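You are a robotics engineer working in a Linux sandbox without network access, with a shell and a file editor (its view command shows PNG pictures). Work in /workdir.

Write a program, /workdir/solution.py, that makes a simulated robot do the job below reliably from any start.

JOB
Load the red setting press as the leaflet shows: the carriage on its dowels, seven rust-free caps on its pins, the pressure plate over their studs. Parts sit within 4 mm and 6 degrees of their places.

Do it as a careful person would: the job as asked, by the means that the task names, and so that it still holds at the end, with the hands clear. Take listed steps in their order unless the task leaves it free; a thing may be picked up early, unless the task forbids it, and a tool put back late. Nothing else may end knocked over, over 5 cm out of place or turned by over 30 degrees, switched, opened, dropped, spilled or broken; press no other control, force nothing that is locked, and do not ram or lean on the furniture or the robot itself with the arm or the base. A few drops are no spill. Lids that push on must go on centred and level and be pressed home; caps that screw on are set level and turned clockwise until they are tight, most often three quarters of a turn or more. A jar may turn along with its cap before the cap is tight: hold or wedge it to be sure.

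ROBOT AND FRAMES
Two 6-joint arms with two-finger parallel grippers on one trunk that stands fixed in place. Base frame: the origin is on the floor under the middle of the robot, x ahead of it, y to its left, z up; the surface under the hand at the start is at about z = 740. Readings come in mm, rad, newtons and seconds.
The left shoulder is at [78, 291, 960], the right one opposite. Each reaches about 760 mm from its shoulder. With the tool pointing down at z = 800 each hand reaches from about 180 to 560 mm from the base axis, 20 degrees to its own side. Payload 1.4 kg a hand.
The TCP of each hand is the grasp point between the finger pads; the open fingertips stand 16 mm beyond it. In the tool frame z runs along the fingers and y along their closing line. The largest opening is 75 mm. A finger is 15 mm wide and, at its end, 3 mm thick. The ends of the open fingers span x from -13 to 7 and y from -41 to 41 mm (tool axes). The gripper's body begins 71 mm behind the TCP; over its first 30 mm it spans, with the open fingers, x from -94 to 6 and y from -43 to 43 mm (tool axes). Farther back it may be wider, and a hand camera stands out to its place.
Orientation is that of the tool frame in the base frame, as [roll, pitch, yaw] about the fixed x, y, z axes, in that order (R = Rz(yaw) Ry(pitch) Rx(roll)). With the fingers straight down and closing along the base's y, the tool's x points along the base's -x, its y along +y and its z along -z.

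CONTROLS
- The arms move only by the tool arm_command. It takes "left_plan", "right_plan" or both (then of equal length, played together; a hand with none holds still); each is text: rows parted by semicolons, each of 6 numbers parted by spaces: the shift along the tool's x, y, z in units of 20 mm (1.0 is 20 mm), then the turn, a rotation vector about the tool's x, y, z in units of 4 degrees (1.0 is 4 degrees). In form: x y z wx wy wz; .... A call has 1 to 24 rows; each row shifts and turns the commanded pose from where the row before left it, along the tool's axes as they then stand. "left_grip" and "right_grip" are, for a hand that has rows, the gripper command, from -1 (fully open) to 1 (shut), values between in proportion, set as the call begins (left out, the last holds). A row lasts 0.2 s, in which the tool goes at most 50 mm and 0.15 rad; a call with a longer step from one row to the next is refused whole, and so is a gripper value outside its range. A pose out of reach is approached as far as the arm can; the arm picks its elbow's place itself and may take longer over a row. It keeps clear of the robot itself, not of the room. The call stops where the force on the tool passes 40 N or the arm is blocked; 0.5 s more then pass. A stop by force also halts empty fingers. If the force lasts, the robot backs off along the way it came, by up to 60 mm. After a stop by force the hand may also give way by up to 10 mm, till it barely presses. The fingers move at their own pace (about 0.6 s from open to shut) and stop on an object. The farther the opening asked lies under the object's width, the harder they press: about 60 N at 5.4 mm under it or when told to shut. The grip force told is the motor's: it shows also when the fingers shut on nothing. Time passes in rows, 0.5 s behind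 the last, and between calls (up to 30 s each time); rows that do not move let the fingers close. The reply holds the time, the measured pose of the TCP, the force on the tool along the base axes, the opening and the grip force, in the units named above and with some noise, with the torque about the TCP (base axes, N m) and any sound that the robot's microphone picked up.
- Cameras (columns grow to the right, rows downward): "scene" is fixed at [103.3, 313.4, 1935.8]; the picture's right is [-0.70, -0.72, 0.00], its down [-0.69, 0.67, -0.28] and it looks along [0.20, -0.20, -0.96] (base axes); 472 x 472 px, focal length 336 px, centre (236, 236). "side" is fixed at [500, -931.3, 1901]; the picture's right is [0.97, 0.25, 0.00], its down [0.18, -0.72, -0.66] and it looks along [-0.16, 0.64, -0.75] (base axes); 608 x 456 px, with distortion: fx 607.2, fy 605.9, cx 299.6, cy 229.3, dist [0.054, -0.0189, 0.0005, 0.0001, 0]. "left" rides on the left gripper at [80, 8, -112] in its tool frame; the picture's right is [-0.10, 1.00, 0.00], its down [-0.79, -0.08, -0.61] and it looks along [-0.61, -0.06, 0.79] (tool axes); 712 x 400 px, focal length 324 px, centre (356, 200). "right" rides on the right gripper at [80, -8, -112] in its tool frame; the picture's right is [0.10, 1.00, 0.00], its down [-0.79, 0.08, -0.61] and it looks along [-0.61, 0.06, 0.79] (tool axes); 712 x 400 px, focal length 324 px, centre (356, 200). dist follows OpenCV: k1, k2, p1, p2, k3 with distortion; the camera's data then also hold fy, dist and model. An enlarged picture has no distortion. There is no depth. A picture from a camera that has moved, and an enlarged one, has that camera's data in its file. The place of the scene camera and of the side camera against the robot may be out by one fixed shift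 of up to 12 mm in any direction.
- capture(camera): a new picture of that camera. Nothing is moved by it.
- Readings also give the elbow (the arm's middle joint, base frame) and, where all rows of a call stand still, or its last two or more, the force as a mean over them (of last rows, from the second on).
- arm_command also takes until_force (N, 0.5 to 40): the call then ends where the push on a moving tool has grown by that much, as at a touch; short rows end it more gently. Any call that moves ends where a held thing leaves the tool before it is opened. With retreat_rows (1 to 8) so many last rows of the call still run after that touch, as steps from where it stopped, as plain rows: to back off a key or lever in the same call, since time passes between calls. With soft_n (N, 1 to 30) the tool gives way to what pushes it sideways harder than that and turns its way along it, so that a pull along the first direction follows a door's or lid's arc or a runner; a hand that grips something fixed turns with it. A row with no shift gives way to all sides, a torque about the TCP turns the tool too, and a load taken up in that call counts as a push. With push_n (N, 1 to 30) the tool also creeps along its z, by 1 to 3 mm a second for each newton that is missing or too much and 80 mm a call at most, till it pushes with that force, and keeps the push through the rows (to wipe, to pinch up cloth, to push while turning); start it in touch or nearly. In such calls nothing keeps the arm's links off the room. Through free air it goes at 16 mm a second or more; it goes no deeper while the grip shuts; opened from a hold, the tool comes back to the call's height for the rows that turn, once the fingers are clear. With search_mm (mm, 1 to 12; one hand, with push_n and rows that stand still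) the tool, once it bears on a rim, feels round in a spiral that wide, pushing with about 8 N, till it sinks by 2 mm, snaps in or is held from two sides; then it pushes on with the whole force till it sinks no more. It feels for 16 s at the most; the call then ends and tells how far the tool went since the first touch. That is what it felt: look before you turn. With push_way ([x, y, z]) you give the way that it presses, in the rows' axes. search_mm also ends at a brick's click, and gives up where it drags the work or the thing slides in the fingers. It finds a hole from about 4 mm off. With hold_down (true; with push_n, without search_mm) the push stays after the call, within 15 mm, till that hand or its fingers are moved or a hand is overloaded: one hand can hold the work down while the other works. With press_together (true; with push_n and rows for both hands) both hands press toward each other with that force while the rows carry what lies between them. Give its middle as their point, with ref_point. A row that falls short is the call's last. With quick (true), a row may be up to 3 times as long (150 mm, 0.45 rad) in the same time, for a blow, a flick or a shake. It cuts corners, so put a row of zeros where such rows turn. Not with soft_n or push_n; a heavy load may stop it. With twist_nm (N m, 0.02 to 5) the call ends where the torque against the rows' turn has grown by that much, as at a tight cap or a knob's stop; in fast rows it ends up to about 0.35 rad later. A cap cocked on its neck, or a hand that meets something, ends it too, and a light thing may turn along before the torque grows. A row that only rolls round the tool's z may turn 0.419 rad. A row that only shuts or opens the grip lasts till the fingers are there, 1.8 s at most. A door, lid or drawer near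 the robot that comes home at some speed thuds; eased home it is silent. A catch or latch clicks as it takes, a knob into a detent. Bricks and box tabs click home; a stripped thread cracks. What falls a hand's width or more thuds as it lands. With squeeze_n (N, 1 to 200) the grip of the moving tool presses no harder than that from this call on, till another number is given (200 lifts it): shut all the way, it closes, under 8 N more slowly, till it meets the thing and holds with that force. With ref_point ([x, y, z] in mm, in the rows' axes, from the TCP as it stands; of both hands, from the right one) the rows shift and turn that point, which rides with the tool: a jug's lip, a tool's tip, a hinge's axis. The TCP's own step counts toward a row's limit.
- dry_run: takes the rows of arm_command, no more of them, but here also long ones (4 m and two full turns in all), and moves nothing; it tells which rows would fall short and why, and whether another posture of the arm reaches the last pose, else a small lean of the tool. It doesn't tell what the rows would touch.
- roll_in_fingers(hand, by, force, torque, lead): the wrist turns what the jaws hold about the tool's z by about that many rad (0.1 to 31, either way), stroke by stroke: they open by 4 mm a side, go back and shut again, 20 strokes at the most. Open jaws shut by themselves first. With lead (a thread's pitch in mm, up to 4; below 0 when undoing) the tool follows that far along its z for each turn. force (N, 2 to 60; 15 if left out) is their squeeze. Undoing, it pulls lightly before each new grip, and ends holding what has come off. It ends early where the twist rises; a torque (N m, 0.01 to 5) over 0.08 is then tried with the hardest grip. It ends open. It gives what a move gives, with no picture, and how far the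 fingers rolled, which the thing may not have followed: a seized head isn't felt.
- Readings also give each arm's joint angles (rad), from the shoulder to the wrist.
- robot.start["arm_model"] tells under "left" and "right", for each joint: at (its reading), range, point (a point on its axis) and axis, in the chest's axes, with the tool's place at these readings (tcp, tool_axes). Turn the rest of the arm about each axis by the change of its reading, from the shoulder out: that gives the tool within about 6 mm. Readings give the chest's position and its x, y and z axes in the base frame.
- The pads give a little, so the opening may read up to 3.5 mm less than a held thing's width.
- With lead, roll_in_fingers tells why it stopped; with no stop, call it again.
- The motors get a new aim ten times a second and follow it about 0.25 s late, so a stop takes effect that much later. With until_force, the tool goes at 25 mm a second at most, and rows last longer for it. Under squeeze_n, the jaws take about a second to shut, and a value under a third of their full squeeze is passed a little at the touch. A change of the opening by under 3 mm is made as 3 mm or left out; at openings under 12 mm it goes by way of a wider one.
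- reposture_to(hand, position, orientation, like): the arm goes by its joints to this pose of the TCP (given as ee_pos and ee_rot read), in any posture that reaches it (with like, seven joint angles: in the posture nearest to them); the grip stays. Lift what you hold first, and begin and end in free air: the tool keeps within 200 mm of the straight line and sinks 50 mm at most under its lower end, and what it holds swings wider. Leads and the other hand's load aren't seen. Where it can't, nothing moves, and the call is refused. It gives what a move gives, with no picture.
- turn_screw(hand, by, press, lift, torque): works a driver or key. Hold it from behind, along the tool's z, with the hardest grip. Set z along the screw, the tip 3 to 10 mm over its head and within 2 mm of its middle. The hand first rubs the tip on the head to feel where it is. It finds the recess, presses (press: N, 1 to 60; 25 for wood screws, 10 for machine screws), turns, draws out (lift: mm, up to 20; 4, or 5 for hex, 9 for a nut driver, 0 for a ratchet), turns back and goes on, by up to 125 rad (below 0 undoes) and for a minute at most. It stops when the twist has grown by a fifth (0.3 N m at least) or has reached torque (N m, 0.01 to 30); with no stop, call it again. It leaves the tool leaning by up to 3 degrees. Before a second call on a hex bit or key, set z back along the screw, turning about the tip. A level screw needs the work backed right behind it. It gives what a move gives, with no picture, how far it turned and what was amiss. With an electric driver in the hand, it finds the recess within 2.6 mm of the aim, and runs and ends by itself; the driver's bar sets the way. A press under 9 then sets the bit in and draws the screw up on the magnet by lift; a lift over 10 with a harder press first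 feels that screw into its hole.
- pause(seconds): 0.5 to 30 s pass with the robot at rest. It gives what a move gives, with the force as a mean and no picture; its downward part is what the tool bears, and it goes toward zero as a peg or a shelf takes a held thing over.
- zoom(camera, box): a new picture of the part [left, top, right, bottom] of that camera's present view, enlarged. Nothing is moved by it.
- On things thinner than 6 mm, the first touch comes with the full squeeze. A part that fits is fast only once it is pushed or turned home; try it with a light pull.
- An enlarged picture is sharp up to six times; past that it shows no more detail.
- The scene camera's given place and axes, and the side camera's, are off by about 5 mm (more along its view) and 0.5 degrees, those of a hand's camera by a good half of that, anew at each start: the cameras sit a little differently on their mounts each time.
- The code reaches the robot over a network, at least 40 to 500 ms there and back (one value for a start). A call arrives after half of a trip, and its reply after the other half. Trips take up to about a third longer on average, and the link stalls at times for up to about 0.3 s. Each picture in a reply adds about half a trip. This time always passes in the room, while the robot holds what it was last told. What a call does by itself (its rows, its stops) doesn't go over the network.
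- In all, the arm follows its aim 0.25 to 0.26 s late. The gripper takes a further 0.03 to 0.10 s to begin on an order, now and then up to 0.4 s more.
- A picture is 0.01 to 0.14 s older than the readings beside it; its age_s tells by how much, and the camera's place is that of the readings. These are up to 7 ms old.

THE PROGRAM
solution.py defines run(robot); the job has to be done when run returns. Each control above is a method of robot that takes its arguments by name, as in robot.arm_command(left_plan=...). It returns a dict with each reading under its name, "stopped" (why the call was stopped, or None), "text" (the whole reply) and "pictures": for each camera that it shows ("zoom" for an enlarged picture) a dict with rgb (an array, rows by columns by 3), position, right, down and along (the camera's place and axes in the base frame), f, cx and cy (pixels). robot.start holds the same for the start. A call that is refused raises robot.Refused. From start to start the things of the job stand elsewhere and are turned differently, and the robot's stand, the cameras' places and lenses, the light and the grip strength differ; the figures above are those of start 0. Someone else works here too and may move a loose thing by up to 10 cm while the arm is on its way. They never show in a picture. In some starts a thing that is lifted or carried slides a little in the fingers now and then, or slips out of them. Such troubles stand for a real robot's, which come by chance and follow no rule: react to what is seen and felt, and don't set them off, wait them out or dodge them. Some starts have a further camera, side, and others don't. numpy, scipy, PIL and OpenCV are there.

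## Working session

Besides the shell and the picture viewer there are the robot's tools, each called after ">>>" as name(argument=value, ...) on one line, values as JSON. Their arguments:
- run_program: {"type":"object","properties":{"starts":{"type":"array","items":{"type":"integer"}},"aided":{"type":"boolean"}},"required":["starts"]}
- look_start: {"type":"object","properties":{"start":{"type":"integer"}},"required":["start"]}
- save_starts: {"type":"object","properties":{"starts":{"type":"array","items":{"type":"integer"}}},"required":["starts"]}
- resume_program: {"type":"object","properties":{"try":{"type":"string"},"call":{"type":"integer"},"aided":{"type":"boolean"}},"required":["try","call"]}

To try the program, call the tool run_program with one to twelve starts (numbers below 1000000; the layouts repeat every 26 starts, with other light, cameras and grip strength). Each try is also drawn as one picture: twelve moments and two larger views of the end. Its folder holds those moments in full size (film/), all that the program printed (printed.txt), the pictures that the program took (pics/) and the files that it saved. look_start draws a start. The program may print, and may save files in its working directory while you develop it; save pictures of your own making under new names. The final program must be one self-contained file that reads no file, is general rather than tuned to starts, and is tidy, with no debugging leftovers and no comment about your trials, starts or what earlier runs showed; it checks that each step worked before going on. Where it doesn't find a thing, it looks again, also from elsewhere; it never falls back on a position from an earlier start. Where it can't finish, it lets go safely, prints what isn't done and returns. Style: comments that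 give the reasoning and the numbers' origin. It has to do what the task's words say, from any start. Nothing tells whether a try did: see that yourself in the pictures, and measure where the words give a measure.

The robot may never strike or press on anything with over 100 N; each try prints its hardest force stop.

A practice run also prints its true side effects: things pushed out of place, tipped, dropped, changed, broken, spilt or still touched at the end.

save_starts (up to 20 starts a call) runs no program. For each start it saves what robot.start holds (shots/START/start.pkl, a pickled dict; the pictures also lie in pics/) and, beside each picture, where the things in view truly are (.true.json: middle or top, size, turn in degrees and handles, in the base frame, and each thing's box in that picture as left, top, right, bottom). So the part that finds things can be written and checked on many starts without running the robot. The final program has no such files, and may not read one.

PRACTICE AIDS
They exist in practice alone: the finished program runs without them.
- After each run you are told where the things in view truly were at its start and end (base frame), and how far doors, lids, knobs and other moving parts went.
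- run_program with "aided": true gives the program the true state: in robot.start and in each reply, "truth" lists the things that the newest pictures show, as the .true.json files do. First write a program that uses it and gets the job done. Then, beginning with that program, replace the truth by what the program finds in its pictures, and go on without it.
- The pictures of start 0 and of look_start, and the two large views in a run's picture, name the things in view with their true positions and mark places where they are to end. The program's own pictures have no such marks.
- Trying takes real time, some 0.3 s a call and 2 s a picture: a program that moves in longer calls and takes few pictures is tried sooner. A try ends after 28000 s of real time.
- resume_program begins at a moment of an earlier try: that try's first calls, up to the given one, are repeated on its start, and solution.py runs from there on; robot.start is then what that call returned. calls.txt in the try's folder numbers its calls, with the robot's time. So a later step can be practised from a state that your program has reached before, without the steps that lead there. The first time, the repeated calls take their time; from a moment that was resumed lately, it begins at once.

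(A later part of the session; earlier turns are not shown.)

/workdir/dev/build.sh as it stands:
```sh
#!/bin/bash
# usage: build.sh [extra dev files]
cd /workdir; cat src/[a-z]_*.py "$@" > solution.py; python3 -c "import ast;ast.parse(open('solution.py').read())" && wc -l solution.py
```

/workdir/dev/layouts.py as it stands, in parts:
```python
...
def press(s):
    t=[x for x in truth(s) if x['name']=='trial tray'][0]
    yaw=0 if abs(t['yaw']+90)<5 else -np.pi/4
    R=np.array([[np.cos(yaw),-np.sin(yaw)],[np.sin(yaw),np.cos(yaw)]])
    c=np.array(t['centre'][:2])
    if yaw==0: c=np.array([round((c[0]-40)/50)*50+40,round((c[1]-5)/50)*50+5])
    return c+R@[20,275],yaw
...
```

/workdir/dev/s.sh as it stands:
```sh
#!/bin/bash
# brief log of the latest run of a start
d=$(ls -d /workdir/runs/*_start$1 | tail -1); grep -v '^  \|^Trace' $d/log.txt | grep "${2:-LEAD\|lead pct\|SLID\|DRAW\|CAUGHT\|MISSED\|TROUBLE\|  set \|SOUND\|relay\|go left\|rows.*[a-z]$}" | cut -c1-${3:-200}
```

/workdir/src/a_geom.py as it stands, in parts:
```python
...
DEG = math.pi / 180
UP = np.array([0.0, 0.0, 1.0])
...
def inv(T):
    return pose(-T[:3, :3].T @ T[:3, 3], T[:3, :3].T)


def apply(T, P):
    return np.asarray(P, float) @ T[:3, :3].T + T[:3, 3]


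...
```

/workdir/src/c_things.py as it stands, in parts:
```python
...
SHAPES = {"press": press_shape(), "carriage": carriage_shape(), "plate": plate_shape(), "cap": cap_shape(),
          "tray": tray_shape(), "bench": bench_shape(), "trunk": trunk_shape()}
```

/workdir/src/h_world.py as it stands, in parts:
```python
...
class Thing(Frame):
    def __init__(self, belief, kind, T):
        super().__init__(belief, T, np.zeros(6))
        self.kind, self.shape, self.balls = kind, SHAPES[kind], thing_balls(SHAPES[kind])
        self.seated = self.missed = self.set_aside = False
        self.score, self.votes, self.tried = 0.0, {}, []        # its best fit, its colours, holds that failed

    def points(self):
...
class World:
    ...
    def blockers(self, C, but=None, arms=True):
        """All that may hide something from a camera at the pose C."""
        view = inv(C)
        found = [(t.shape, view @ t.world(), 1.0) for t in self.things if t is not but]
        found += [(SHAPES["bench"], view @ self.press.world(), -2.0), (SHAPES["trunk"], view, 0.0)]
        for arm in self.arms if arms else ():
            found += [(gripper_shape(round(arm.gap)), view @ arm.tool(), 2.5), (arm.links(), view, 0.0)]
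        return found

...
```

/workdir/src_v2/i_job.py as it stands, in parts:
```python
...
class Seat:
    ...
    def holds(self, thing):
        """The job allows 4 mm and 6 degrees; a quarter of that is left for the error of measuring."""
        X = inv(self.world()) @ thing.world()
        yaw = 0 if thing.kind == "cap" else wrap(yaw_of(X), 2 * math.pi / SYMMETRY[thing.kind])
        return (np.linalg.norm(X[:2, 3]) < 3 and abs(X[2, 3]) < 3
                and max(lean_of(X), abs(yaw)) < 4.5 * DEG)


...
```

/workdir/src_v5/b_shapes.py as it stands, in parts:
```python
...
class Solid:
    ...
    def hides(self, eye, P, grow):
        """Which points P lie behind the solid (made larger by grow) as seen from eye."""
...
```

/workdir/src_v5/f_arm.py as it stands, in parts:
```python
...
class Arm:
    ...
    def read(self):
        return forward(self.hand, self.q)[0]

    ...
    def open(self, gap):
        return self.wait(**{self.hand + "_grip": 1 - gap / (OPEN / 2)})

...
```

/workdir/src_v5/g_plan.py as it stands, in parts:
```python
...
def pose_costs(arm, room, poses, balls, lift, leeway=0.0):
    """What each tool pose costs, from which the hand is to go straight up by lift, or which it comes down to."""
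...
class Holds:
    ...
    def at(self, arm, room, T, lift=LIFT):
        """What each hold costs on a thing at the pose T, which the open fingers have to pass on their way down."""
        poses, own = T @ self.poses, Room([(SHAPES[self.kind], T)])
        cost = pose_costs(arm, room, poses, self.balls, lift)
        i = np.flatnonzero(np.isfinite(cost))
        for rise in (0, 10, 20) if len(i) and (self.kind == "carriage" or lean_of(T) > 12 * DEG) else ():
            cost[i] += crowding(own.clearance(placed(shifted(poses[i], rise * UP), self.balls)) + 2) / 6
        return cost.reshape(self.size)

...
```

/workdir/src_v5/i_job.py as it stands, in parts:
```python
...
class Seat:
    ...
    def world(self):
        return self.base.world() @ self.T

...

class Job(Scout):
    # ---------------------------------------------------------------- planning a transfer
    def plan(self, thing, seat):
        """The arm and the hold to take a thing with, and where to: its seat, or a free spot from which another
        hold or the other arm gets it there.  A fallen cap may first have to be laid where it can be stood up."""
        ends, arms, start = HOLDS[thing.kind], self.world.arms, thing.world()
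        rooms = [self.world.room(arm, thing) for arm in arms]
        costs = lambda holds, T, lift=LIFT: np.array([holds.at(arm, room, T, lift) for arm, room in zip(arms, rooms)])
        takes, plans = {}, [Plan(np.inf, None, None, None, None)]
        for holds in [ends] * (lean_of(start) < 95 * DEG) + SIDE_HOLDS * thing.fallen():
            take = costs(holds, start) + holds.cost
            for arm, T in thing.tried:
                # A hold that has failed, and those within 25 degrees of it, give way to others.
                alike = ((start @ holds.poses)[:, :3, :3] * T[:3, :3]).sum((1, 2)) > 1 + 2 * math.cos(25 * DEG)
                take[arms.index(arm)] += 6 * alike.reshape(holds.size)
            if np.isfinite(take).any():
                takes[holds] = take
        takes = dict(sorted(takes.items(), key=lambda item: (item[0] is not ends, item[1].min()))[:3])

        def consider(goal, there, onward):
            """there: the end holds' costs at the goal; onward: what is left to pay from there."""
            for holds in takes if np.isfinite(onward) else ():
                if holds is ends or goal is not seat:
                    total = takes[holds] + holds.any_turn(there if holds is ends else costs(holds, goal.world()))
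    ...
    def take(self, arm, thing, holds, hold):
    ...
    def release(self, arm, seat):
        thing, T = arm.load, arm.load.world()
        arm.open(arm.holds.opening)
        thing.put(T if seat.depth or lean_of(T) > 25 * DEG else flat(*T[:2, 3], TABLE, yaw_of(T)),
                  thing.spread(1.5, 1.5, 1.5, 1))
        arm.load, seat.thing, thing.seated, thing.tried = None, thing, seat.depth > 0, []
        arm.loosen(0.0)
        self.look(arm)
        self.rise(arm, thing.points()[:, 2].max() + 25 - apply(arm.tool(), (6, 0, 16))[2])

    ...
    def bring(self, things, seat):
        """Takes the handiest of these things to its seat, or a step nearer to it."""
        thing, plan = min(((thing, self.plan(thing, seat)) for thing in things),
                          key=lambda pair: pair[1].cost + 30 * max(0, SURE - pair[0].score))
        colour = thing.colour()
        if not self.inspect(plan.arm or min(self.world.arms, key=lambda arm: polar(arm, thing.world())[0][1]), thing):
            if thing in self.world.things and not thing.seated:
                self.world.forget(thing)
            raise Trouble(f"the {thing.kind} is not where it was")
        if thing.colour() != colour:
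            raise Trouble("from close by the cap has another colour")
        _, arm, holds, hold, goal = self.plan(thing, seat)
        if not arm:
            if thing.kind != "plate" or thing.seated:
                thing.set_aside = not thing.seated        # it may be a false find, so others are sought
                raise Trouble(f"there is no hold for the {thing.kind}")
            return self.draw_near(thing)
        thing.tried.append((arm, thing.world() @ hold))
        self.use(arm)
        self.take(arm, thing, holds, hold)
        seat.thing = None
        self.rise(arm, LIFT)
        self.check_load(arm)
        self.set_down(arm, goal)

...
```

```bash
cd /workdir; cat > /tmp/e.py <<'EOF'
def rep(f,a,b):
    s=open(f).read(); assert s.count(a)==1,(f,a,s.count(a)); open(f,'w').write(s.replace(a,b))
H,J='src/h_world.py','src/i_job.py'
rep(H,'''        self.score, self.votes, self.tried = 0.0, {}, []        # its best fit, its colours, holds that failed
''','''        self.score, self.votes = 0.0, {}        # its best fit, and the colours that it has shown
''')
rep(H,'''        found += [(SHAPES["bench"], view @ self.press.world(), -2.0), (SHAPES["trunk"], view, 0.0)]
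''','''        # No picture measures the trunk, so a camera's place against it may be out by a centimetre.
        found += [(SHAPES["bench"], view @ self.press.world(), -2.0), (SHAPES["trunk"], view, 10.0)]
''')
rep(J,'''class Job(Scout):
    # ---''','''class Job(Scout):
    def __init__(self, robot):
        super().__init__(robot)
        self.tried = []        # the arms and tool poses of the holds that have not got a thing anywhere

    # ---''')
rep(J,'''            for arm, T in thing.tried:
                # A hold that has failed, and those within 25 degrees of it, give way to others.
                alike = ((start @ holds.poses)[:, :3, :3] * T[:3, :3]).sum((1, 2)) > 1 + 2 * math.cos(25 * DEG)
                take[arms.index(arm)] += 6 * alike.reshape(holds.size)
''','''            for arm, T in self.tried:
                # A hold that has failed, and those within 25 mm and 25 degrees of it, give way to others.
                X = inv(T) @ start @ holds.poses
                alike = ((np.linalg.norm(X[:, :3, 3], axis=1) < 25)
                         & (np.einsum("nii->n", X[:, :3, :3]) > 1 + 2 * math.cos(25 * DEG)))
                take[arms.index(arm)] += 6 * alike.reshape(holds.size)
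''')
rep(J,"arm.load, seat.thing, thing.seated, thing.tried = None, thing, seat.depth > 0, []","arm.load, seat.thing, thing.seated, self.tried = None, thing, seat.depth > 0, []")
rep(J,"thing.tried.append(","self.tried.append(")
EOF
python3 /tmp/e.py; grep -n "tried" src/*.py dev/x_*.py; python3 dev/pics.py 361 119 120 121 122
```

```text
src/d_vision.py:151:    Hints are poses that are tried besides those that the search finds."""
src/i_job.py:214:        self.tried = []        # the arms and tool poses of the holds that have not got a thing anywhere
src/i_job.py:226:            for arm, T in self.tried:
src/i_job.py:397:        arm.load, seat.thing, thing.seated, self.tried = None, thing, seat.depth > 0, []
src/i_job.py:447:        self.tried.append((arm, thing.world() @ hold))
src/i_job.py:456:        """Puts a thing on a seat and sees that it sits there; whatever fails is looked at and tried anew."""
```

View /tmp/a.png

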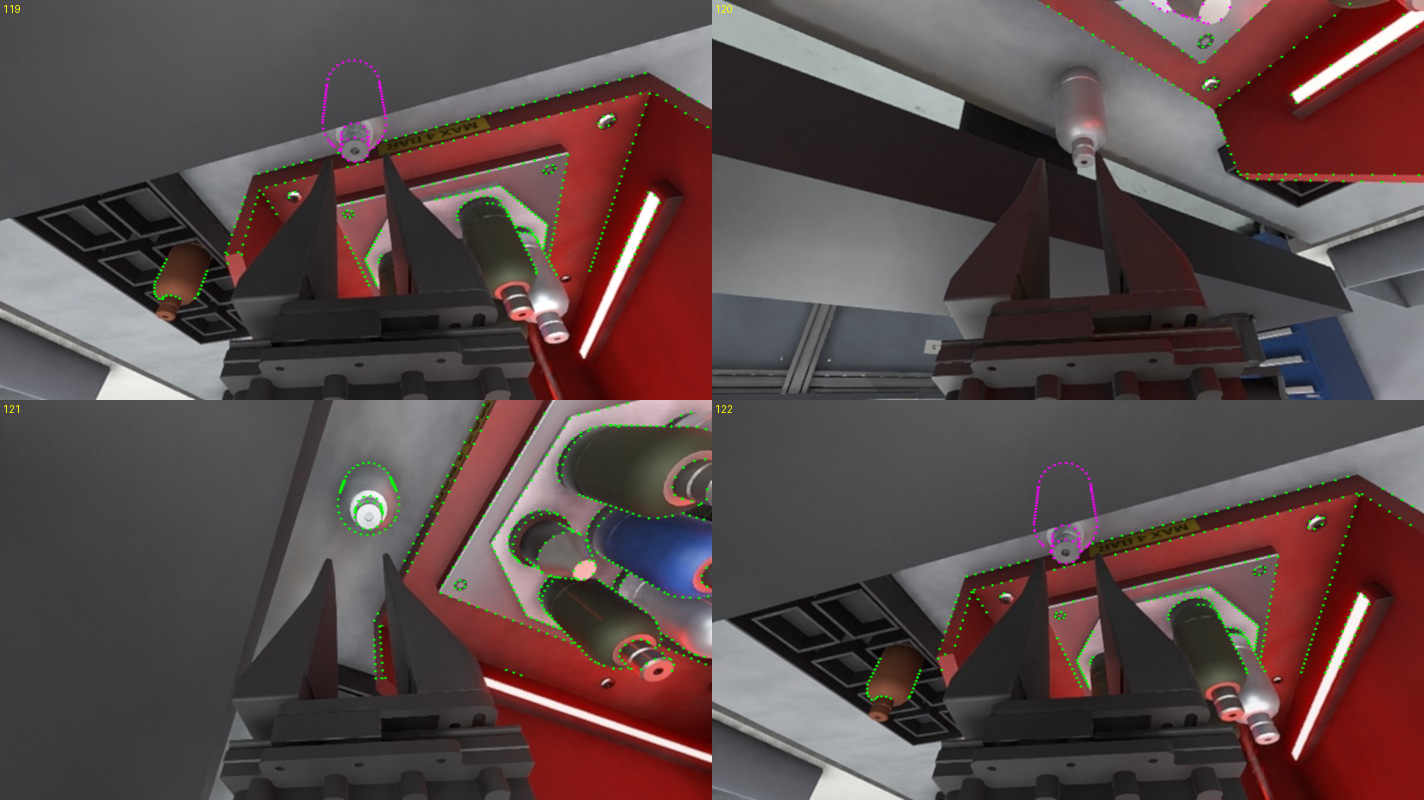

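```bash
cd /workdir; cat > /tmp/e.py <<'EOF'
def rep(f,a,b):
    s=open(f).read(); assert s.count(a)==1,(f,a,s.count(a)); open(f,'w').write(s.replace(a,b))
G='src/g_plan.py'
rep(G,'''        cost = pose_costs(arm, room, poses, self.balls, lift)
        i = np.flatnonzero(np.isfinite(cost))
''','''        cost = pose_costs(arm, room, poses, self.balls, lift)
        # The robot's board should not come between the hand's camera and the thing.
        cost += 3 * SHAPES["trunk"].solids[0].hides(apply(T, 30 * UP), (poses @ arm.camera.T)[:, :3, 3], 10.0)
        i = np.flatnonzero(np.isfinite(cost))
''')
EOF
python3 /tmp/e.py; (python3 dev/t_plan.py 0 1 2 3 4 5 6 7 8 9 10 11 12 > /tmp/p1.txt 2>&1 &) ; python3 dev/t_plan.py 13 14 15 16 17 18 19 20 21 22 23 24 25 > /tmp/p2.txt 2>&1; sleep 20; cat /tmp/p1.txt /tmp/p2.txt
```

```text
0 L15:3 R25:0 L25:0 R25:1 R40:1 L25:0 R30:0 L50:2 L25:0 39s
1 L20:2 R45:1 L25:0 R40:1 R45:1 L30:0 L30:0 R35:1 L25:0 26s
2 L20:2 R50:2 L25:0 R25:0 L50:2 R30:0 R25:1 R40:2 L25:0 37s
3 L20:2 R60:9 L30:0 R25:0 R30:0 L35:1 R40:1 R45:1 L25:0 30s
4 L10:3 L25:0 L25:0 L50:2 L55:3 L25:0 L20:0 L35:1 L35:1 30s
5 L15:2 L55:4 L25:0 L20:0 L45:2 L35:1 L40:1 L25:2 L30:0 29s
6 L20:9>L35:3 R35:1 R45:1 R30:0 R30:0 R40:1 R60:5 R70:7 L50:2 57s
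7 R35:3 R50:4 R25:0 R20:0 R25:1 R25:0 R25:1 R-20:13 R45:2 41s
8 L20:1 R40:1 L25:0 L25:0 R35:1 L25:0 L25:0 R30:0 L25:0 35s
9 L20:2 R45:1 L30:0 R25:0 R40:1 R25:0 R45:1 R50:2 L25:0 31s
10 L20:2 L30:1 L30:0 R40:1 R50:2 L35:1 L20:1 R55:3 L20:0 36s
11 L20:2 R40:1 L30:0 L30:0 R40:1 R25:0 L25:0 R50:2 L25:0 31s
12 L20:2 R40:1 L30:0 R35:1 R35:1 R40:1 R55:3 R50:3 L30:0 21s
13 L20:2 R45:1 L30:0 R35:1 L40:1 R25:0 L25:0 R45:2 L25:0 33s
14 L20:5 R55:3 L30:0 R30:0 R30:0 L35:1 R45:1 R60:6 L30:0 23s
15 L15:2 L25:0 L25:0 R40:1 R25:1 L30:0 R35:0 R45:1 L25:0 29s
16 L-10:5 R50:2 L30:0 R30:0 R55:2 L35:1 R40:1 R25:0 L30:0 26s
17 L45:12>R35:2 R25:0 R25:0 R20:0 R20:0 R25:1 L55:3 R-20:5 INF[97, 284] 38s
18 L10:2 R65:4 L20:1 R40:1 R50:2 L25:0 L35:1 L40:1 L20:0 35s
19 L20:2 R25:0 L30:0 R25:0 R35:0 R25:0 R25:1 R50:2 L25:0 30s
20 L20:1 R45:1 L25:1 R40:1 R50:2 L25:0 L45:1 R50:2 L25:0 30s
21 L20:1 L25:0 L25:1 L-0:3 R60:7 L25:0 L45:1 L45:1 L30:0 31s
22 L15:2 R25:0 L25:0 R30:0 R25:0 R25:0 L30:1 L55:3 L25:0 41s
23 L15:3 R25:0 R30:1 R40:1 R-15:4 R25:0 R30:1 L-15:3 L20:0 41s
24 L5:6 R50:2 L25:0 R25:0 L35:1 R25:0 R25:0 L35:1 L25:0 39s
25 L10:2 R35:0 R40:1 R40:1 R45:1 L25:0 L25:0 L35:1 L20:0 39s
```

```bash
cd /workdir; dev/build.sh dev/x_debug.py; python3 -c "print([(s,s%26) for s in (361,371,381,387,388,389,370,385)])"
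```

```text
1994 solution.py
[(361, 23), (371, 7), (381, 17), (387, 23), (388, 24), (389, 25), (370, 6), (385, 21)]
```

>>> run_program(starts=[361,371,381,387,388,389,370,385], aided=true)

```text
start 361: the program ran to its end; ended at 827 s after 437 calls; force stops 0; side effects: none; picture: runs/032_start361/film.png
truly, at the start (base frame, mm): setting carriage middle [271.0, 362.0, 769.0], turned 121.0 degrees; blue datum cap middle [365.0, -355.0, 779.0], turned -124.0 degrees; olive trial cap middle [211.0, -345.0, 779.0], turned 133.0 degrees; bright trial cap middle [278.0, -331.0, 779.0], turned -1.0 degrees; olive trial cap middle [231.0, -35.0, 779.0], turned -109.0 degrees; bright trial cap middle [201.0, 35.0, 779.0], turned 57.0 degrees; olive trial cap middle [520.0, -117.0, 779.0], turned -117.0 degrees; bright trial cap middle [564.0, -185.0, 779.0], turned -106.0 degrees; pressure plate middle [459.0, 441.0, 758.0], turned 4.0 degrees; laundry crate middle [350.0, -645.0, 775.0], turned -90.0 degrees; corroded trial cap middle [309.0, -163.0, 785.0], turned -90.0 degrees; trial tray middle [340.0, -195.0, 755.0], turned -90.0 degrees
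truly, at the end (base frame, mm): setting carriage middle [355.0, 80.0, 803.0], turned -90.0 degrees; blue datum cap middle [354.0, 81.0, 826.0], turned -133.0 degrees; olive trial cap middle [310.0, 105.0, 826.0], turned -6.0 degrees; bright trial cap middle [354.0, 130.0, 826.0], turned -30.0 degrees; olive trial cap middle [397.0, 105.0, 826.0], turned 172.0 degrees; bright trial cap middle [313.0, 56.0, 826.0], turned -122.0 degrees; olive trial cap middle [354.0, 31.0, 826.0], turned -177.0 degrees; bright trial cap middle [398.0, 55.0, 826.0], turned -76.0 degrees; pressure plate middle [354.0, 81.0, 867.0], turned -30.0 degrees
The press is loaded.
MB 369 real 1116 cpu 178

start 371: the program ran to its end; ended at 1261 s after 626 calls; force stops 0; side effects: none; picture: runs/032_start371/film.png
truly, at the start (base frame, mm): setting carriage middle [573.0, 23.0, 769.0], turned -88.0 degrees; blue datum cap middle [394.0, -543.0, 779.0], turned 45.0 degrees; olive trial cap middle [336.0, -614.0, 779.0], turned 133.0 degrees; bright trial cap middle [253.0, -403.0, 779.0], turned -117.0 degrees; olive trial cap middle [104.0, -588.0, 779.0], turned 28.0 degrees; bright trial cap middle [296.0, -225.0, 779.0], turned 82.0 degrees; olive trial cap middle [58.0, -513.0, 779.0], turned 97.0 degrees; bright trial cap middle [404.0, -635.0, 779.0], turned -7.0 degrees; pressure plate middle [692.0, -175.0, 758.0], turned -23.0 degrees; corroded trial cap middle [208.0, -440.0, 785.0], turned -135.0 degrees; trial tray middle [208.0, -485.0, 755.0], turned -135.0 degrees; calculator middle [453.0, -778.0, 750.0], turned -123.0 degrees
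truly, at the end (base frame, mm): setting carriage middle [413.0, -301.0, 803.0], turned -135.0 degrees; blue datum cap middle [412.0, -301.0, 826.0], turned -60.0 degrees; olive trial cap middle [398.0, -252.0, 826.0], turned 46.0 degrees; bright trial cap middle [364.0, -289.0, 826.0], turned 88.0 degrees; olive trial cap middle [378.0, -336.0, 826.0], turned -117.0 degrees; bright trial cap middle [447.0, -265.0, 826.0], turned -177.0 degrees; olive trial cap middle [460.0, -314.0, 826.0], turned 97.0 degrees; bright trial cap middle [427.0, -348.0, 826.0], turned 0.0 degrees; pressure plate middle [413.0, -301.0, 867.0], turned -14.0 degrees; corroded trial cap middle [208.0, -440.0, 785.0], turned -135.0 degrees; trial tray middle [208.0, -485.0, 755.0], turned -135.0 degrees; laundry crate middle [-103.0, -810.0, 775.0], turned -135.0 degrees
The press is loaded.
MB 413 real 2666 cpu 1191

start 381: the program ran to its end; ended at 1604 s after 709 calls; force stops 0; side effects: none; picture: runs/032_start381/film.png
truly, at the start (base frame, mm): setting carriage middle [614.0, 40.0, 769.0], turned 41.0 degrees; blue datum cap middle [333.0, -663.0, 779.0], turned -61.0 degrees; olive trial cap middle [322.0, -122.0, 779.0], turned -28.0 degrees; bright trial cap middle [223.0, -279.0, 779.0], turned -164.0 degrees; olive trial cap middle [462.0, -596.0, 779.0], turned -75.0 degrees; bright trial cap middle [146.0, -515.0, 779.0], turned -178.0 degrees; olive trial cap middle [212.0, -593.0, 779.0], turned -12.0 degrees; bright trial cap middle [60.0, -469.0, 779.0], turned 57.0 degrees; pressure plate middle [737.0, -101.0, 758.0], turned 124.0 degrees; corroded trial cap middle [244.0, -404.0, 785.0], turned -135.0 degrees; trial tray middle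 [244.0, -449.0, 755.0], turned -135.0 degrees; laundry crate middle [-67.0, -774.0, 775.0], turned -135.0 degrees
truly, at the end (base frame, mm): setting carriage middle [449.0, -265.0, 803.0], turned -135.0 degrees; blue datum cap middle [448.0, -266.0, 826.0], turned 45.0 degrees; olive trial cap middle [435.0, -216.0, 826.0], turned -113.0 degrees; bright trial cap middle [484.0, -231.0, 826.0], turned 101.0 degrees; olive trial cap middle [496.0, -278.0, 826.0], turned -30.0 degrees; bright trial cap middle [462.0, -312.0, 826.0], turned 155.0 degrees; olive trial cap middle [413.0, -301.0, 826.0], turned 113.0 degrees; bright trial cap middle [402.0, -252.0, 826.0], turned -97.0 degrees; pressure plate middle [449.0, -265.0, 867.0], turned 105.0 degrees; laundry crate middle [-67.0, -774.0, 775.0], turned -135.0 degrees; corroded trial cap middle [244.0, -404.0, 785.0], turned -135.0 degrees; trial tray middle [244.0, -449.0, 755.0], turned -135.0 degrees
The press is loaded.
MB 382 real 3057 cpu 1547

start 387: the program ran to its end; ended at 1013 s after 468 calls; force stops 0; side effects: none; picture: runs/032_start387/film.png
truly, at the start (base frame, mm): setting carriage middle [271.0, 362.0, 769.0], turned 121.0 degrees; blue datum cap middle [365.0, -355.0, 779.0], turned -124.0 degrees; olive trial cap middle [211.0, -345.0, 779.0], turned 133.0 degrees; bright trial cap middle [278.0, -331.0, 779.0], turned -1.0 degrees; olive trial cap middle [231.0, -35.0, 779.0], turned -109.0 degrees; bright trial cap middle [201.0, 35.0, 779.0], turned 57.0 degrees; olive trial cap middle [520.0, -117.0, 779.0], turned -117.0 degrees; bright trial cap middle [564.0, -185.0, 779.0], turned -106.0 degrees; pressure plate middle [459.0, 441.0, 758.0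], turned 4.0 degrees; laundry crate middle [350.0, -645.0, 775.0], turned -90.0 degrees; corroded trial cap middle [309.0, -163.0, 785.0], turned -90.0 degrees; trial tray middle [340.0, -195.0, 755.0], turned -90.0 degrees
truly, at the end (base frame, mm): setting carriage middle [355.0, 80.0, 803.0], turned -90.0 degrees; blue datum cap middle [354.0, 79.0, 826.0], turned -134.0 degrees; olive trial cap middle [310.0, 105.0, 826.0], turned -6.0 degrees; bright trial cap middle [398.0, 55.0, 826.0], turned -30.0 degrees; olive trial cap middle [397.0, 105.0, 826.0], turned 172.0 degrees; bright trial cap middle [355.0, 130.0, 826.0], turned -92.0 degrees; olive trial cap middle [353.0, 30.0, 826.0], turned -173.0 degrees; bright trial cap middle [311.0, 56.0, 826.0], turned 12.0 degrees; pressure plate middle [354.0, 79.0, 867.0], turned -90.0 degrees
The press is loaded.
MB 385 real 1540 cpu 381

start 388: the program ran to its end; ended at 923 s after 417 calls; force stops 0; side effects: none; picture: runs/032_start388/film.png
truly, at the start (base frame, mm): setting carriage middle [249.0, 251.0, 769.0], turned -81.0 degrees; blue datum cap middle [558.0, -195.0, 779.0], turned -151.0 degrees; olive trial cap middle [231.0, -233.0, 779.0], turned -144.0 degrees; bright trial cap middle [573.0, -320.0, 779.0], turned -59.0 degrees; olive trial cap middle [348.0, -416.0, 779.0], turned -125.0 degrees; bright trial cap middle [228.0, -84.0, 779.0], turned 134.0 degrees; olive trial cap middle [251.0, -165.0, 779.0], turned -170.0 degrees; bright trial cap middle [538.0, -453.0, 779.0], turned -175.0 degrees; pressure plate middle [414.0, 365.0, 758.0], turned -89.0 degrees; corroded trial cap middle [358.0, -263.0, 785.0], turned -90.0 degrees; trial tray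 middle [390.0, -295.0, 755.0], turned -90.0 degrees
truly, at the end (base frame, mm): setting carriage middle [405.0, -21.0, 803.0], turned -90.0 degrees; olive trial cap middle [362.0, 5.0, 826.0], turned -54.0 degrees; bright trial cap middle [405.0, 29.0, 826.0], turned -19.0 degrees; olive trial cap middle [405.0, -70.0, 826.0], turned -140.0 degrees; bright trial cap middle [363.0, -45.0, 826.0], turned -166.0 degrees; olive trial cap middle [449.0, 5.0, 826.0], turned -130.0 degrees; bright trial cap middle [448.0, -47.0, 826.0], turned -126.0 degrees; pressure plate middle [405.0, -21.0, 867.0], turned 150.0 degrees
The press is loaded.
MB 424 real 1592 cpu 473

start 389: the program ran to its end; ended at 1045 s after 544 calls; force stops 0; side effects: none; picture: runs/032_start389/film.png
truly, at the start (base frame, mm): setting carriage middle [291.0, 390.0, 769.0], turned -17.0 degrees; blue datum cap middle [577.0, -210.0, 779.0], turned -65.0 degrees; olive trial cap middle [331.0, -45.0, 779.0], turned -84.0 degrees; bright trial cap middle [256.0, 5.0, 779.0], turned -53.0 degrees; olive trial cap middle [419.0, -321.0, 779.0], turned 136.0 degrees; bright trial cap middle [239.0, 74.0, 779.0], turned -16.0 degrees; olive trial cap middle [524.0, -52.0, 779.0], turned -20.0 degrees; bright trial cap middle [226.0, -147.0, 779.0], turned 175.0 degrees; pressure plate middle [488.0, 547.0, 758.0], turned 166.0 degrees; laundry crate middle [400.0, -595.0, 775.0], turned -90.0 degrees; corroded trial cap middle [359.0, -113.0, 785.0], turned -90.0 degrees; trial tray middle [390.0, -145.0, 755.0], turned -90.0 degrees
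truly, at the end (base frame, mm): setting carriage middle [405.0, 130.0, 803.0], turned -90.0 degrees; olive trial cap middle [403.0, 79.0, 826.0], turned -116.0 degrees; bright trial cap middle [448.0, 104.0, 826.0], turned 35.0 degrees; olive trial cap middle [447.0, 153.0, 826.0], turned -119.0 degrees; bright trial cap middle [405.0, 180.0, 826.0], turned 83.0 degrees; olive trial cap middle [361.0, 153.0, 826.0], turned 80.0 degrees; bright trial cap middle [361.0, 104.0, 826.0], turned -17.0 degrees; pressure plate middle [405.0, 128.0, 867.0], turned 90.0 degrees
The press is loaded.
MB 361 real 1648 cpu 415

start 370: the program ran to its end; ended at 808 s after 435 calls; force stops 0; side effects: none; picture: runs/032_start370/film.png
truly, at the start (base frame, mm): setting carriage middle [473.0, 319.0, 769.0], turned 105.0 degrees; blue datum cap middle [397.0, -90.0, 779.0], turned 19.0 degrees; olive trial cap middle [381.0, -442.0, 779.0], turned -172.0 degrees; bright trial cap middle [778.0, -354.0, 779.0], turned -46.0 degrees; olive trial cap middle [462.0, -443.0, 779.0], turned 159.0 degrees; bright trial cap middle [384.0, 23.0, 779.0], turned 92.0 degrees; olive trial cap middle [536.0, -414.0, 779.0], turned 97.0 degrees; bright trial cap middle [753.0, -229.0, 779.0], turned -31.0 degrees; pressure plate middle [719.0, 239.0, 758.0], turned -99.0 degrees; corroded trial cap middle [508.0, -263.0, 785.0], turned -90.0 degrees; trial tray middle [540.0, -295.0, 755.0], turned -90.0 degrees
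truly, at the end (base frame, mm): setting carriage middle [555.0, -20.0, 803.0], turned -90.0 degrees; blue datum cap middle [554.0, -20.0, 826.0], turned -42.0 degrees; olive trial cap middle [511.0, 4.0, 826.0], turned -41.0 degrees; bright trial cap middle [512.0, -45.0, 826.0], turned -77.0 degrees; olive trial cap middle [554.0, -70.0, 826.0], turned 159.0 degrees; bright trial cap middle [597.0, -45.0, 826.0], turned 121.0 degrees; olive trial cap middle [597.0, 4.0, 826.0], turned 176.0 degrees; bright trial cap middle [555.0, 30.0, 826.0], turned -22.0 degrees; pressure plate middle [555.0, -19.0, 867.0], turned -90.0 degrees
The press is loaded.
MB 375 real 1095 cpu 170

start 385: the program ran to its end; ended at 795 s after 455 calls; force stops 0; side effects: none; picture: runs/032_start385/film.png
truly, at the start (base frame, mm): setting carriage middle [325.0, 556.0, 769.0], turned -6.0 degrees; blue datum cap middle [325.0, -135.0, 779.0], turned 50.0 degrees; olive trial cap middle [420.0, 103.0, 779.0], turned -150.0 degrees; bright trial cap middle [331.0, 304.0, 779.0], turned -114.0 degrees; olive trial cap middle [299.0, 239.0, 779.0], turned 100.0 degrees; bright trial cap middle [623.0, 19.0, 779.0], turned 75.0 degrees; olive trial cap middle [535.0, 111.0, 779.0], turned -11.0 degrees; bright trial cap middle [508.0, -130.0, 779.0], turned -135.0 degrees; pressure plate middle [577.0, 534.0, 758.0], turned -99.0 degrees; laundry crate middle [450.0, -445.0, 775.0], turned -90.0 degrees; trial tray middle [440.0, 5.0, 755.0], turned -90.0 degrees; corroded trial cap middle [408.0, 37.0, 785.0], turned -90.0 degrees
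truly, at the end (base frame, mm): setting carriage middle [454.0, 280.0, 803.0], turned -90.0 degrees; blue datum cap middle [325.0, -135.0, 779.0], turned 50.0 degrees; olive trial cap middle [420.0, 103.0, 779.0], turned -150.0 degrees; bright trial cap middle [331.0, 304.0, 779.0], turned -114.0 degrees; olive trial cap middle [299.0, 239.0, 779.0], turned 100.0 degrees; bright trial cap middle [623.0, 19.0, 779.0], turned 75.0 degrees; olive trial cap middle [535.0, 111.0, 779.0], turned -11.0 degrees; bright trial cap middle [508.0, -130.0, 779.0], turned -135.0 degrees; pressure plate middle [577.0, 534.0, 758.0], turned -99.0 degrees
Stopped: the hand was stopped (it does not get there). Not in place: the blue cap of pin 0, the olive cap of pin 1, the olive cap of pin 5, the olive cap of pin 3, the bright cap of pin 6, the bright cap of pin 2, the bright cap of pin 4, the pressure plate.
The left hand is not parked: the hand was stopped (it does not get there).
MB 318 real 864 cpu 106
```

```bash
cd /workdir; grep -v "^\[[0-9]*\]   pic" runs/032_start385/log.txt | cut -c1-200 | sed -n 10,90p
```

```text
[22]   found olive22 0.90 [  80.8 -170.3   -0. ] yaw 0.0 lean 0.0
[22]   found brigh23 0.63 [ 169.  -263.3   -0. ] yaw 0.0 lean 0.0
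[22] plan carri14 [-130.7  278.2    0.6] yaw 84.4 lean 0.1 cost 1.5 left  tilt 20 head 74 direct
[39]   found brigh24 0.63 [-221.9  268.5    0.1] yaw 0.8 lean 0.0
[39] inspected carri14 False [-130.7  278.1    0.6] yaw 84.4 lean 0.1 TRUE settin [325.0, 556.0, 769.0] y-6.0 t0
[39] TROUBLE the carriage is not where it was
[41]   found carri25 0.87 [-124.   271.9    0.5] yaw 84.8 lean 0.1
[41] plan carri25 [-124.   271.9    0.5] yaw 84.8 lean 0.1 cost 1.5 left  tilt 20 head 74 direct
[43] inspected carri25 True [-124.2  271.7    0.6] yaw 84.9 lean 0.1 TRUE settin [325.0, 556.0, 769.0] y-6.0 t0
[43] plan carri25 [-124.2  271.7    0.6] yaw 84.9 lean 0.1 cost 1.5 left  tilt 20 head 74 direct
[43] take carri25
[44]     left rows 5 {'left_grip': -0.040000000000000036} F [-1.1 -0.5  0.2] gap 39.0 
[51]     left rows 5 {'left_grip': 1.0} F [-1.  -0.6  0.6] gap 26.7 
[54] set_down carri25
[68]     left rows 3 {'until_force': 15.0} F [-4.4 -2.4 14.7] gap 26.4 
[69]     LEAD [-7.9 -3.1 -8.6] [-1.5  2.2  0.2] [ -0.6  28.8 108.1  24.3  -3.6   5.2]
[69]     left rows 3 {'until_force': 15.0} F [-4.4 -1.6 19.8] gap 26.4 
[70]     LEAD [-12.4  -4.4 -10.7] [-1.7  3.   0.2] [ -0.5  29.  108.1  24.4  -3.9   5.3]
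[70]     left rows 3 {'until_force': 15.0} F [-3.8 -2.5 24.9] gap 26.4 
[70]     go left [-4.4 -1.2 -2.5] [-0.2  0.9  0. ] F [-3.8 -2.5 24.9]
[70] CAUGHT
[72]   SLID carri25 [-0.4 -0.2  0. ] [ -1.9 -10.4  -4.1] gap 26.4
[73]     LEAD [9.1 2.  5.5] [ 1.9 -2.7 -0.1] [-0.6 24.2 92.6 49.7 -5.6  2.9]
[74]     LEAD [8.8 2.2 5.1] [ 2.2 -2.9 -0.2] [-1.  23.5 92.1 48.5 -4.   2.9]
[75]     LEAD [6.  3.1 4.6] [ 2.5 -2.  -0.2] [-1.2 30.3 81.6 60.3 -3.9  9.3]
[77]   found brigh26 0.81 [  45.9 -400.8   -0.1] yaw 0.7 lean 0.0
[78]     LEAD [8.  6.9 2.7] [ 2.8 -2.2  0.1] [-1.7 35.5 91.8 45.9 -3.8  8.9]
[80]     LEAD [7.8 7.  3. ] [ 2.5 -2.2  0.2] [-1.8 35.4 92.  45.6 -3.5  8.9]
[81]     LEAD [8.6 7.2 4.7] [ 2.5 -2.2 -0. ] [-1.7 35.3 92.5 45.2 -3.5  8.5]
[82]     LEAD [8.8 7.8 5.7] [ 2.4 -2.2 -0.1] [-1.7 35.4 92.5 45.2 -3.5  8.5]
[83]     LEAD [8.7 6.8 5.2] [ 2.5 -2.2  0.1] [-1.4 35.3 92.2 45.5 -3.8  9.1]
[84]     LEAD [8.6 6.3 5.2] [ 2.5 -2.2  0.1] [-1.4 35.3 92.2 45.5 -3.6  9. ]
[85]     LEAD [8.7 6.6 5.3] [ 2.4 -2.2  0.2] [-1.5 35.3 92.2 45.5 -3.6  8.9]
[86]     left rows 4 {'until_force': 15.0} F [-1.5  0.  -0.8] gap 26.4 stopped in row 4 (left hand): the force on the tool changed by as much as was asked; the commanded pose now lies on the row's lin
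[86]     go left [-1.  -2.5 -9.5] [-1.1  0.5 -0.1] F [-1.5  0.  -0.8]
[86] CAUGHT
[87]     left rows 5 {'push_n': 8, 'search_mm': 4, 'push_way': [0.170301873224553, -0.009916459438389594, 0.9853420400086536]} F [-1.4 -1.4 -1. ] gap 26.4 stopped in row 5 (left hand): it sank and bea
[88]   SLID carri25 [-0.3 -0.  -0.3] [-0.1 -2.7 -0.1] gap 26.4
[90] TROUBLE the carriage does not go onto its seat
[91]     left rows 5 {'left_grip': 1.0} F [ 0.3 -0.8 -5. ] gap 26.4 
[96]     left rows 5 {'left_grip': -0.040000000000000036} F [0.6 0.4 1. ] gap 39.3 
[98] plan carri25 [-145.4  252.9    1.5] yaw 71.2 lean 0.4 cost 1.5 left  tilt 20 head 81 direct
[101] inspected carri25 True [-144.9  252.7    1.8] yaw 71.2 lean 0.6 TRUE settin [307.0, 536.0, 769.0] y-19.0 t0
[101] plan carri25 [-144.9  252.7    1.8] yaw 71.2 lean 0.6 cost 1.5 left  tilt 20 head 81 direct
[101] take carri25
[102]     left rows 5 {'left_grip': -0.040000000000000036} F [ 0.2 -0.1  0.2] gap 39.3 
[111]     left rows 5 {'left_grip': 1.0} F [ 1.5 -0.1  4.1] gap 26.7 
[114] set_down carri25
[127]     left rows 3 {'until_force': 15.0} F [-0.9 -0.1  0.7] gap 26.4 stopped in row 3 (left hand): the force on the tool changed by as much as was asked; the commanded pose now lies on the row's li
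[127]     go left [-3.1 -0.2 -7.1] [ 0.4  0.9 -1.9] F [-0.9 -0.1  0.7]
[127] CAUGHT
[128]   SLID carri25 [-0.1  0.1  0.3] [ 0.6 -5.8  2.8] gap 26.4
[148]     LEAD [-13.7   0.9   0.3] [ 0.2  3.2 -1. ] [ -2.3  33.1 102.   32.5   3.4 -18.5]
[149]     LEAD [-16.    1.5   0.3] [ 0.2  3.6 -1.2] [ -2.4  33.3 101.5  33.1   3.4 -18.4]
[152]     LEAD [-12.2   1.    1.2] [ 0.3  2.8 -0.7] [ -2.2  33.3 101.7  32.5   3.3 -18.5]
[153]     LEAD [-14.6   1.8   1.4] [ 0.3  3.5 -0.9] [ -2.4  33.1 101.9  32.5   3.4 -18.5]
[153]     go left [-2.5  0.7 -0.1] [-0.   0.7 -0.2] F [ 5.9 -1.5 -4.4]
[154] CAUGHT
[156]   SLID carri25 [-0.1 -0.  -1.1] [ 0.3  1.9 -1.1] gap 26.4
[157]     LEAD [12.1  0.7  8.3] [ 0.1 -4.9  1.8] [ -3.2  27.5  89.5  54.9   3.6 -16.5]
[158]     LEAD [12.3  1.5  9.3] [ 0.5 -5.3  1.9] [ -2.6  25.1  90.8  51.4   3.7 -17.9]
[159]     LEAD [13.7  2.   8.6] [ 0.8 -5.3  1.8] [ -2.5  23.3  93.4  49.8   3.9 -18. ]
[161]     left rows 8 {'until_force': 15.0} F [ 0.5 -0.2  1. ] gap 0.0 stopped in row 2 (left hand): the held thing left the tool; the commanded pose is now the measured one
[161]     go left [  5.2   0.5 -59.7] [ 0.2 -0.2  0.5] F [ 0.5 -0.2  1. ]
[161] CAUGHT
[162] TROUBLE the carriage has slipped out
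[163]     left rows 5 {'left_grip': 1.0} F [-2.   0.3  8.6] gap 0.0 
[166] inspected carri25 True [-9.9  1.1 45.6] yaw -2.1 lean 7.6 TRUE settin [441.0, 282.0, 813.0] y-92.0 t8
[166] plan carri25 [-9.9  1.1 45.6] yaw -2.1 lean 7.6 cost 1.5 left  tilt 23 head 7 direct
[168] inspected carri25 True [-10.4   1.3  45.5] yaw -2.1 lean 7.7 TRUE settin [441.0, 282.0, 813.0] y-92.0 t8
[168] plan carri25 [-10.4   1.3  45.5] yaw -2.1 lean 7.7 cost 1.5 left  tilt 23 head 7 direct
[168] take carri25
[169]     left rows 5 {'left_grip': -0.040000000000000036} F [ 1.2  0.9 -0.2] gap 39.0 
[176]     left rows 5 {'left_grip': 1.0} F [-0.1  0.8  1.8] gap 26.7 
[179] set_down carri25
[196]     LEAD [-9.3  3.6  4.7] [ 1.   2.1 -1.7] [ -2.2  33.4 101.6  32.4   2.7 -15.9]
[198]     LEAD [-11.1   4.3   4.1] [ 1.1  2.3 -1.7] [ -2.3  33.3 101.8  32.3   2.7 -15.9]
[199]     LEAD [-12.4   4.6   4.3] [ 1.3  2.6 -1.8] [ -2.2  33.2 102.1  32.1   2.7 -15.9]
[200]     LEAD [-13.2   4.3   4.5] [ 1.3  2.9 -1.9] [ -2.2  33.2 102.2  32.    2.7 -15.9]
[201]     LEAD [-13.8   4.4   4.2] [ 1.3  3.  -1.9] [ -2.2  33.1 102.1  32.2   2.8 -15.9]
[202]     LEAD [-14.4   4.3   4.6] [ 1.3  3.2 -2. ] [ -2.2  33.1 102.2  32.    2.9 -15.9]
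```

```bash
cd /workdir; for s in 371 381; do echo == $s; dev/s.sh $s "TROUBLE\|relay\|DRAW\|CAUGHT\|MISSED\|SOUND\|found" 170 | tail -40; done
```

```text
== 371
[25]   found tray13 0.91 [ -14.  -278.     0.1] yaw 180.0 lean 0.0
[25]   found carri14 0.84 [-116.9  343.9    0.9] yaw 46.9 lean 0.0
[25]   found plate15 0.96 [109.1 288.1   0.1] yaw 52.1 lean 0.0
[25]   found brigh16 0.73 [-138.2  -30.1   -0. ] yaw 44.5 lean 0.0
[25]   found olive17 0.91 [ 168.9 -278.9   -0. ] yaw 44.5 lean 0.0
[25]   found brigh18 0.70 [ 232.3 -245.7   -0. ] yaw 44.5 lean 0.0
[25]   found rusty19 0.82 [ -46.6 -246.     6. ] yaw 44.5 lean 0.0
[25]   found olive20 0.95 [ -15.  -426.3   -0. ] yaw 44.5 lean 0.0
[25]   found brigh21 0.81 [ -41.6 -187.5   -0. ] yaw 44.5 lean 0.0
[25]   found olive22 0.87 [-102.1 -406.    -0. ] yaw 44.5 lean 0.0
[123]   found blue23 0.74 [ 142.9 -193.4   18.4] yaw -157.0 lean 90.0
[123] plan blue23 [ 142.9 -193.4   18.4] yaw -157.0 lean 90.0 cost 37.9 right SIDE1 tilt 36 head -22 relay [-159.7  182.2] lean 90
[126]   pic83 right press12:0.92/0.3/9 olive17:0.77/0.4/2 brigh18:0.70/1.0/0 brigh21:0.90/0.6/2 | no: cap:0.28/1.0/5 MISSED blue23
[126]   found blue24 0.82 [ 159.4 -186.1   -0. ] yaw 44.9 lean 0.0
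[126] TROUBLE the cap is not where it was
[176] TROUBLE the hand was stopped (stopped in row 5 (right hand): the held thing left the tool; the commanded pose is now the measured one)
[190] TROUBLE the hand was stopped (stopped in row 5 (right hand): the held thing left the tool; the commanded pose is now the measured one)
[247]   found olive25 0.91 [ -24.4 -416.1   18.4] yaw 132.8 lean 90.0
[247] plan olive25 [ -24.4 -416.1   18.4] yaw 132.8 lean 90.0 cost 32.8 right SIDE0 tilt -18 head -93 relay [  83.1 -473.5] lean 90
[249] plan olive25 [ -24.2 -416.3   18.3] yaw 134.9 lean 90.0 cost 32.9 right SIDE0 tilt -18 head -93 relay [  83.1 -473.5] lean 90
[374]   found olive26 0.93 [ 166.8 -266.6   18.4] yaw 106.3 lean 90.0
[374] plan olive26 [ 166.8 -266.6   18.4] yaw 106.3 lean 90.0 cost 32.5 right SIDE0 tilt 24 head 61 relay [  83.1 -473.5] lean 90
[377] plan olive26 [ 167.6 -266.4   18. ] yaw -72.5 lean 90.0 cost 32.8 right SIDE0 tilt 24 head 62 relay [  83.1 -473.5] lean 90
[586]   pic250 right press12:0.98/0.2/0 | no: pla:0.16/0.9/7 MISSED plate15
[586] TROUBLE the plate is not where it was
[590]   found plate27 0.89 [ 87.2 235.3  -0. ] yaw 54.4 lean 0.0
== 381
[25]   found tray13 0.90 [ -14.5 -277.3    0.2] yaw -180.0 lean 0.0
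[25]   found carri14 0.84 [-100.   335.1    0.7] yaw 175.9 lean 0.1
[25]   found plate15 0.96 [ 88.3 322.7   0. ] yaw 79.3 lean 0.0
[25]   found olive16 0.89 [-192.1   11.    -0. ] yaw 44.8 lean 0.0
[25]   found brigh17 0.81 [-151.2 -171.6   -0. ] yaw 44.8 lean 0.0
[25]   found rusty18 0.84 [ -46.7 -245.5    6. ] yaw 44.8 lean 0.0
[25]   found olive19 0.92 [ 245.3 -226.3   -0. ] yaw 44.8 lean 0.0
[25]   found blue20 0.89 [ 201.1 -366.    -0. ] yaw 44.8 lean 0.0
[25]   found brigh21 0.77 [ -37.9 -393.9   -0. ] yaw 44.8 lean 0.0
[25]   found olive22 0.91 [  65.  -402.9   -0. ] yaw 44.8 lean 0.0
[39] plan carri14 [-100.   334.8    0.9] yaw 175.9 lean 0.2 cost 11.5 left  tilt 45 head 11 relay [-147.  255.] lean 0
[47] plan carri14 [-100.1  334.7    1. ] yaw 175.9 lean 0.1 cost 11.3 left  tilt 40 head -19 relay [-147.  255.] lean 0
[132] TROUBLE the hand was stopped (stopped in row 3 (right hand): the held thing left the tool; the commanded pose is now the measured one)
[399]   found brigh23 0.85 [-119.8 -218.9   52. ] yaw -87.8 lean 85.6
[399] plan brigh23 [-119.8 -218.9   52. ] yaw -87.8 lean 85.6 cost 45.0 right SIDE3 tilt 1 head 43 relay [ 118.6 -447.3] lean 90
[402] plan brigh23 [-121.6 -219.1   55.5] yaw -86.6 lean 86.5 cost 46.3 right SIDE5 tilt 2 head 43 relay [ 118.6 -447.3] lean 90
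[405]   pic141 right rusty18:0.77/0.7/1 | no: pre:0.98/0.1/1 cap:0.28/0.5/17 MISSED brigh23
[405] TROUBLE the cap is not where it was
[429]   found brigh24 0.85 [-120.1 -218.8   53. ] yaw -87.9 lean 85.6
[429] plan brigh24 [-120.1 -218.8   53. ] yaw -87.9 lean 85.6 cost 47.0 right SIDE4 tilt -4 head 45 relay [ 118.6 -447.3] lean 90
[433] plan brigh24 [-120.2 -219.1   52.2] yaw -90.4 lean 85.9 cost 48.3 right SIDE4 tilt -4 head 46 relay [ 118.6 -447.3] lean 90
[437]   pic162 right press12:0.86/0.1/3 rusty18:0.83/0.7/1 | no: cap:0.39/0.6/5 MISSED brigh24
[437] TROUBLE the cap is not where it was
[461]   found brigh25 0.81 [  24.4 -301.9   55.2] yaw 21.3 lean 121.9
[461] plan brigh25 [  24.4 -301.9   55.2] yaw 21.3 lean 121.9 cost 37.9 right SIDE2 tilt -4 head -39 relay [ 118.6 -447.3] lean 90
[463] plan brigh25 [  23.  -307.1   59.9] yaw 19.6 lean 121.7 cost 36.2 right SIDE1 tilt -4 head -40 relay [ 118.6 -447.3] lean 90
[472]   pic184 right rusty18:0.84/0.7/2 | no: pre:0.99/0.1/2 cap:0.49/0.8/5 MISSED brigh25
[472] TROUBLE the cap is not where it was
[510]   found brigh26 0.86 [ -60.6 -321.    66. ] yaw -89.9 lean 108.7
[510] plan brigh26 [ -60.6 -321.    66. ] yaw -89.9 lean 108.7 cost 26.7 right SIDE3 tilt -25 head 45 relay [-162.  195.] lean 0
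[514] plan brigh26 [ -57.1 -322.3   65.3] yaw -90.5 lean 108.4 cost 25.7 right SIDE3 tilt -24 head 44 relay [-162.  195.] lean 0
[517]   pic217 right rusty18:0.67/0.7/0 | no: cap:0.40/0.9/11 MISSED brigh26
[517] TROUBLE the cap is not where it was
[561]   found brigh27 0.67 [-132.6 -423.3    0.1] yaw 44.5 lean 0.0
[596] CAUGHT
[648] DRAW plate15
[668]   found plate28 0.91 [ 60.8 307.1  -0. ] yaw 70.2 lean 0.0
```

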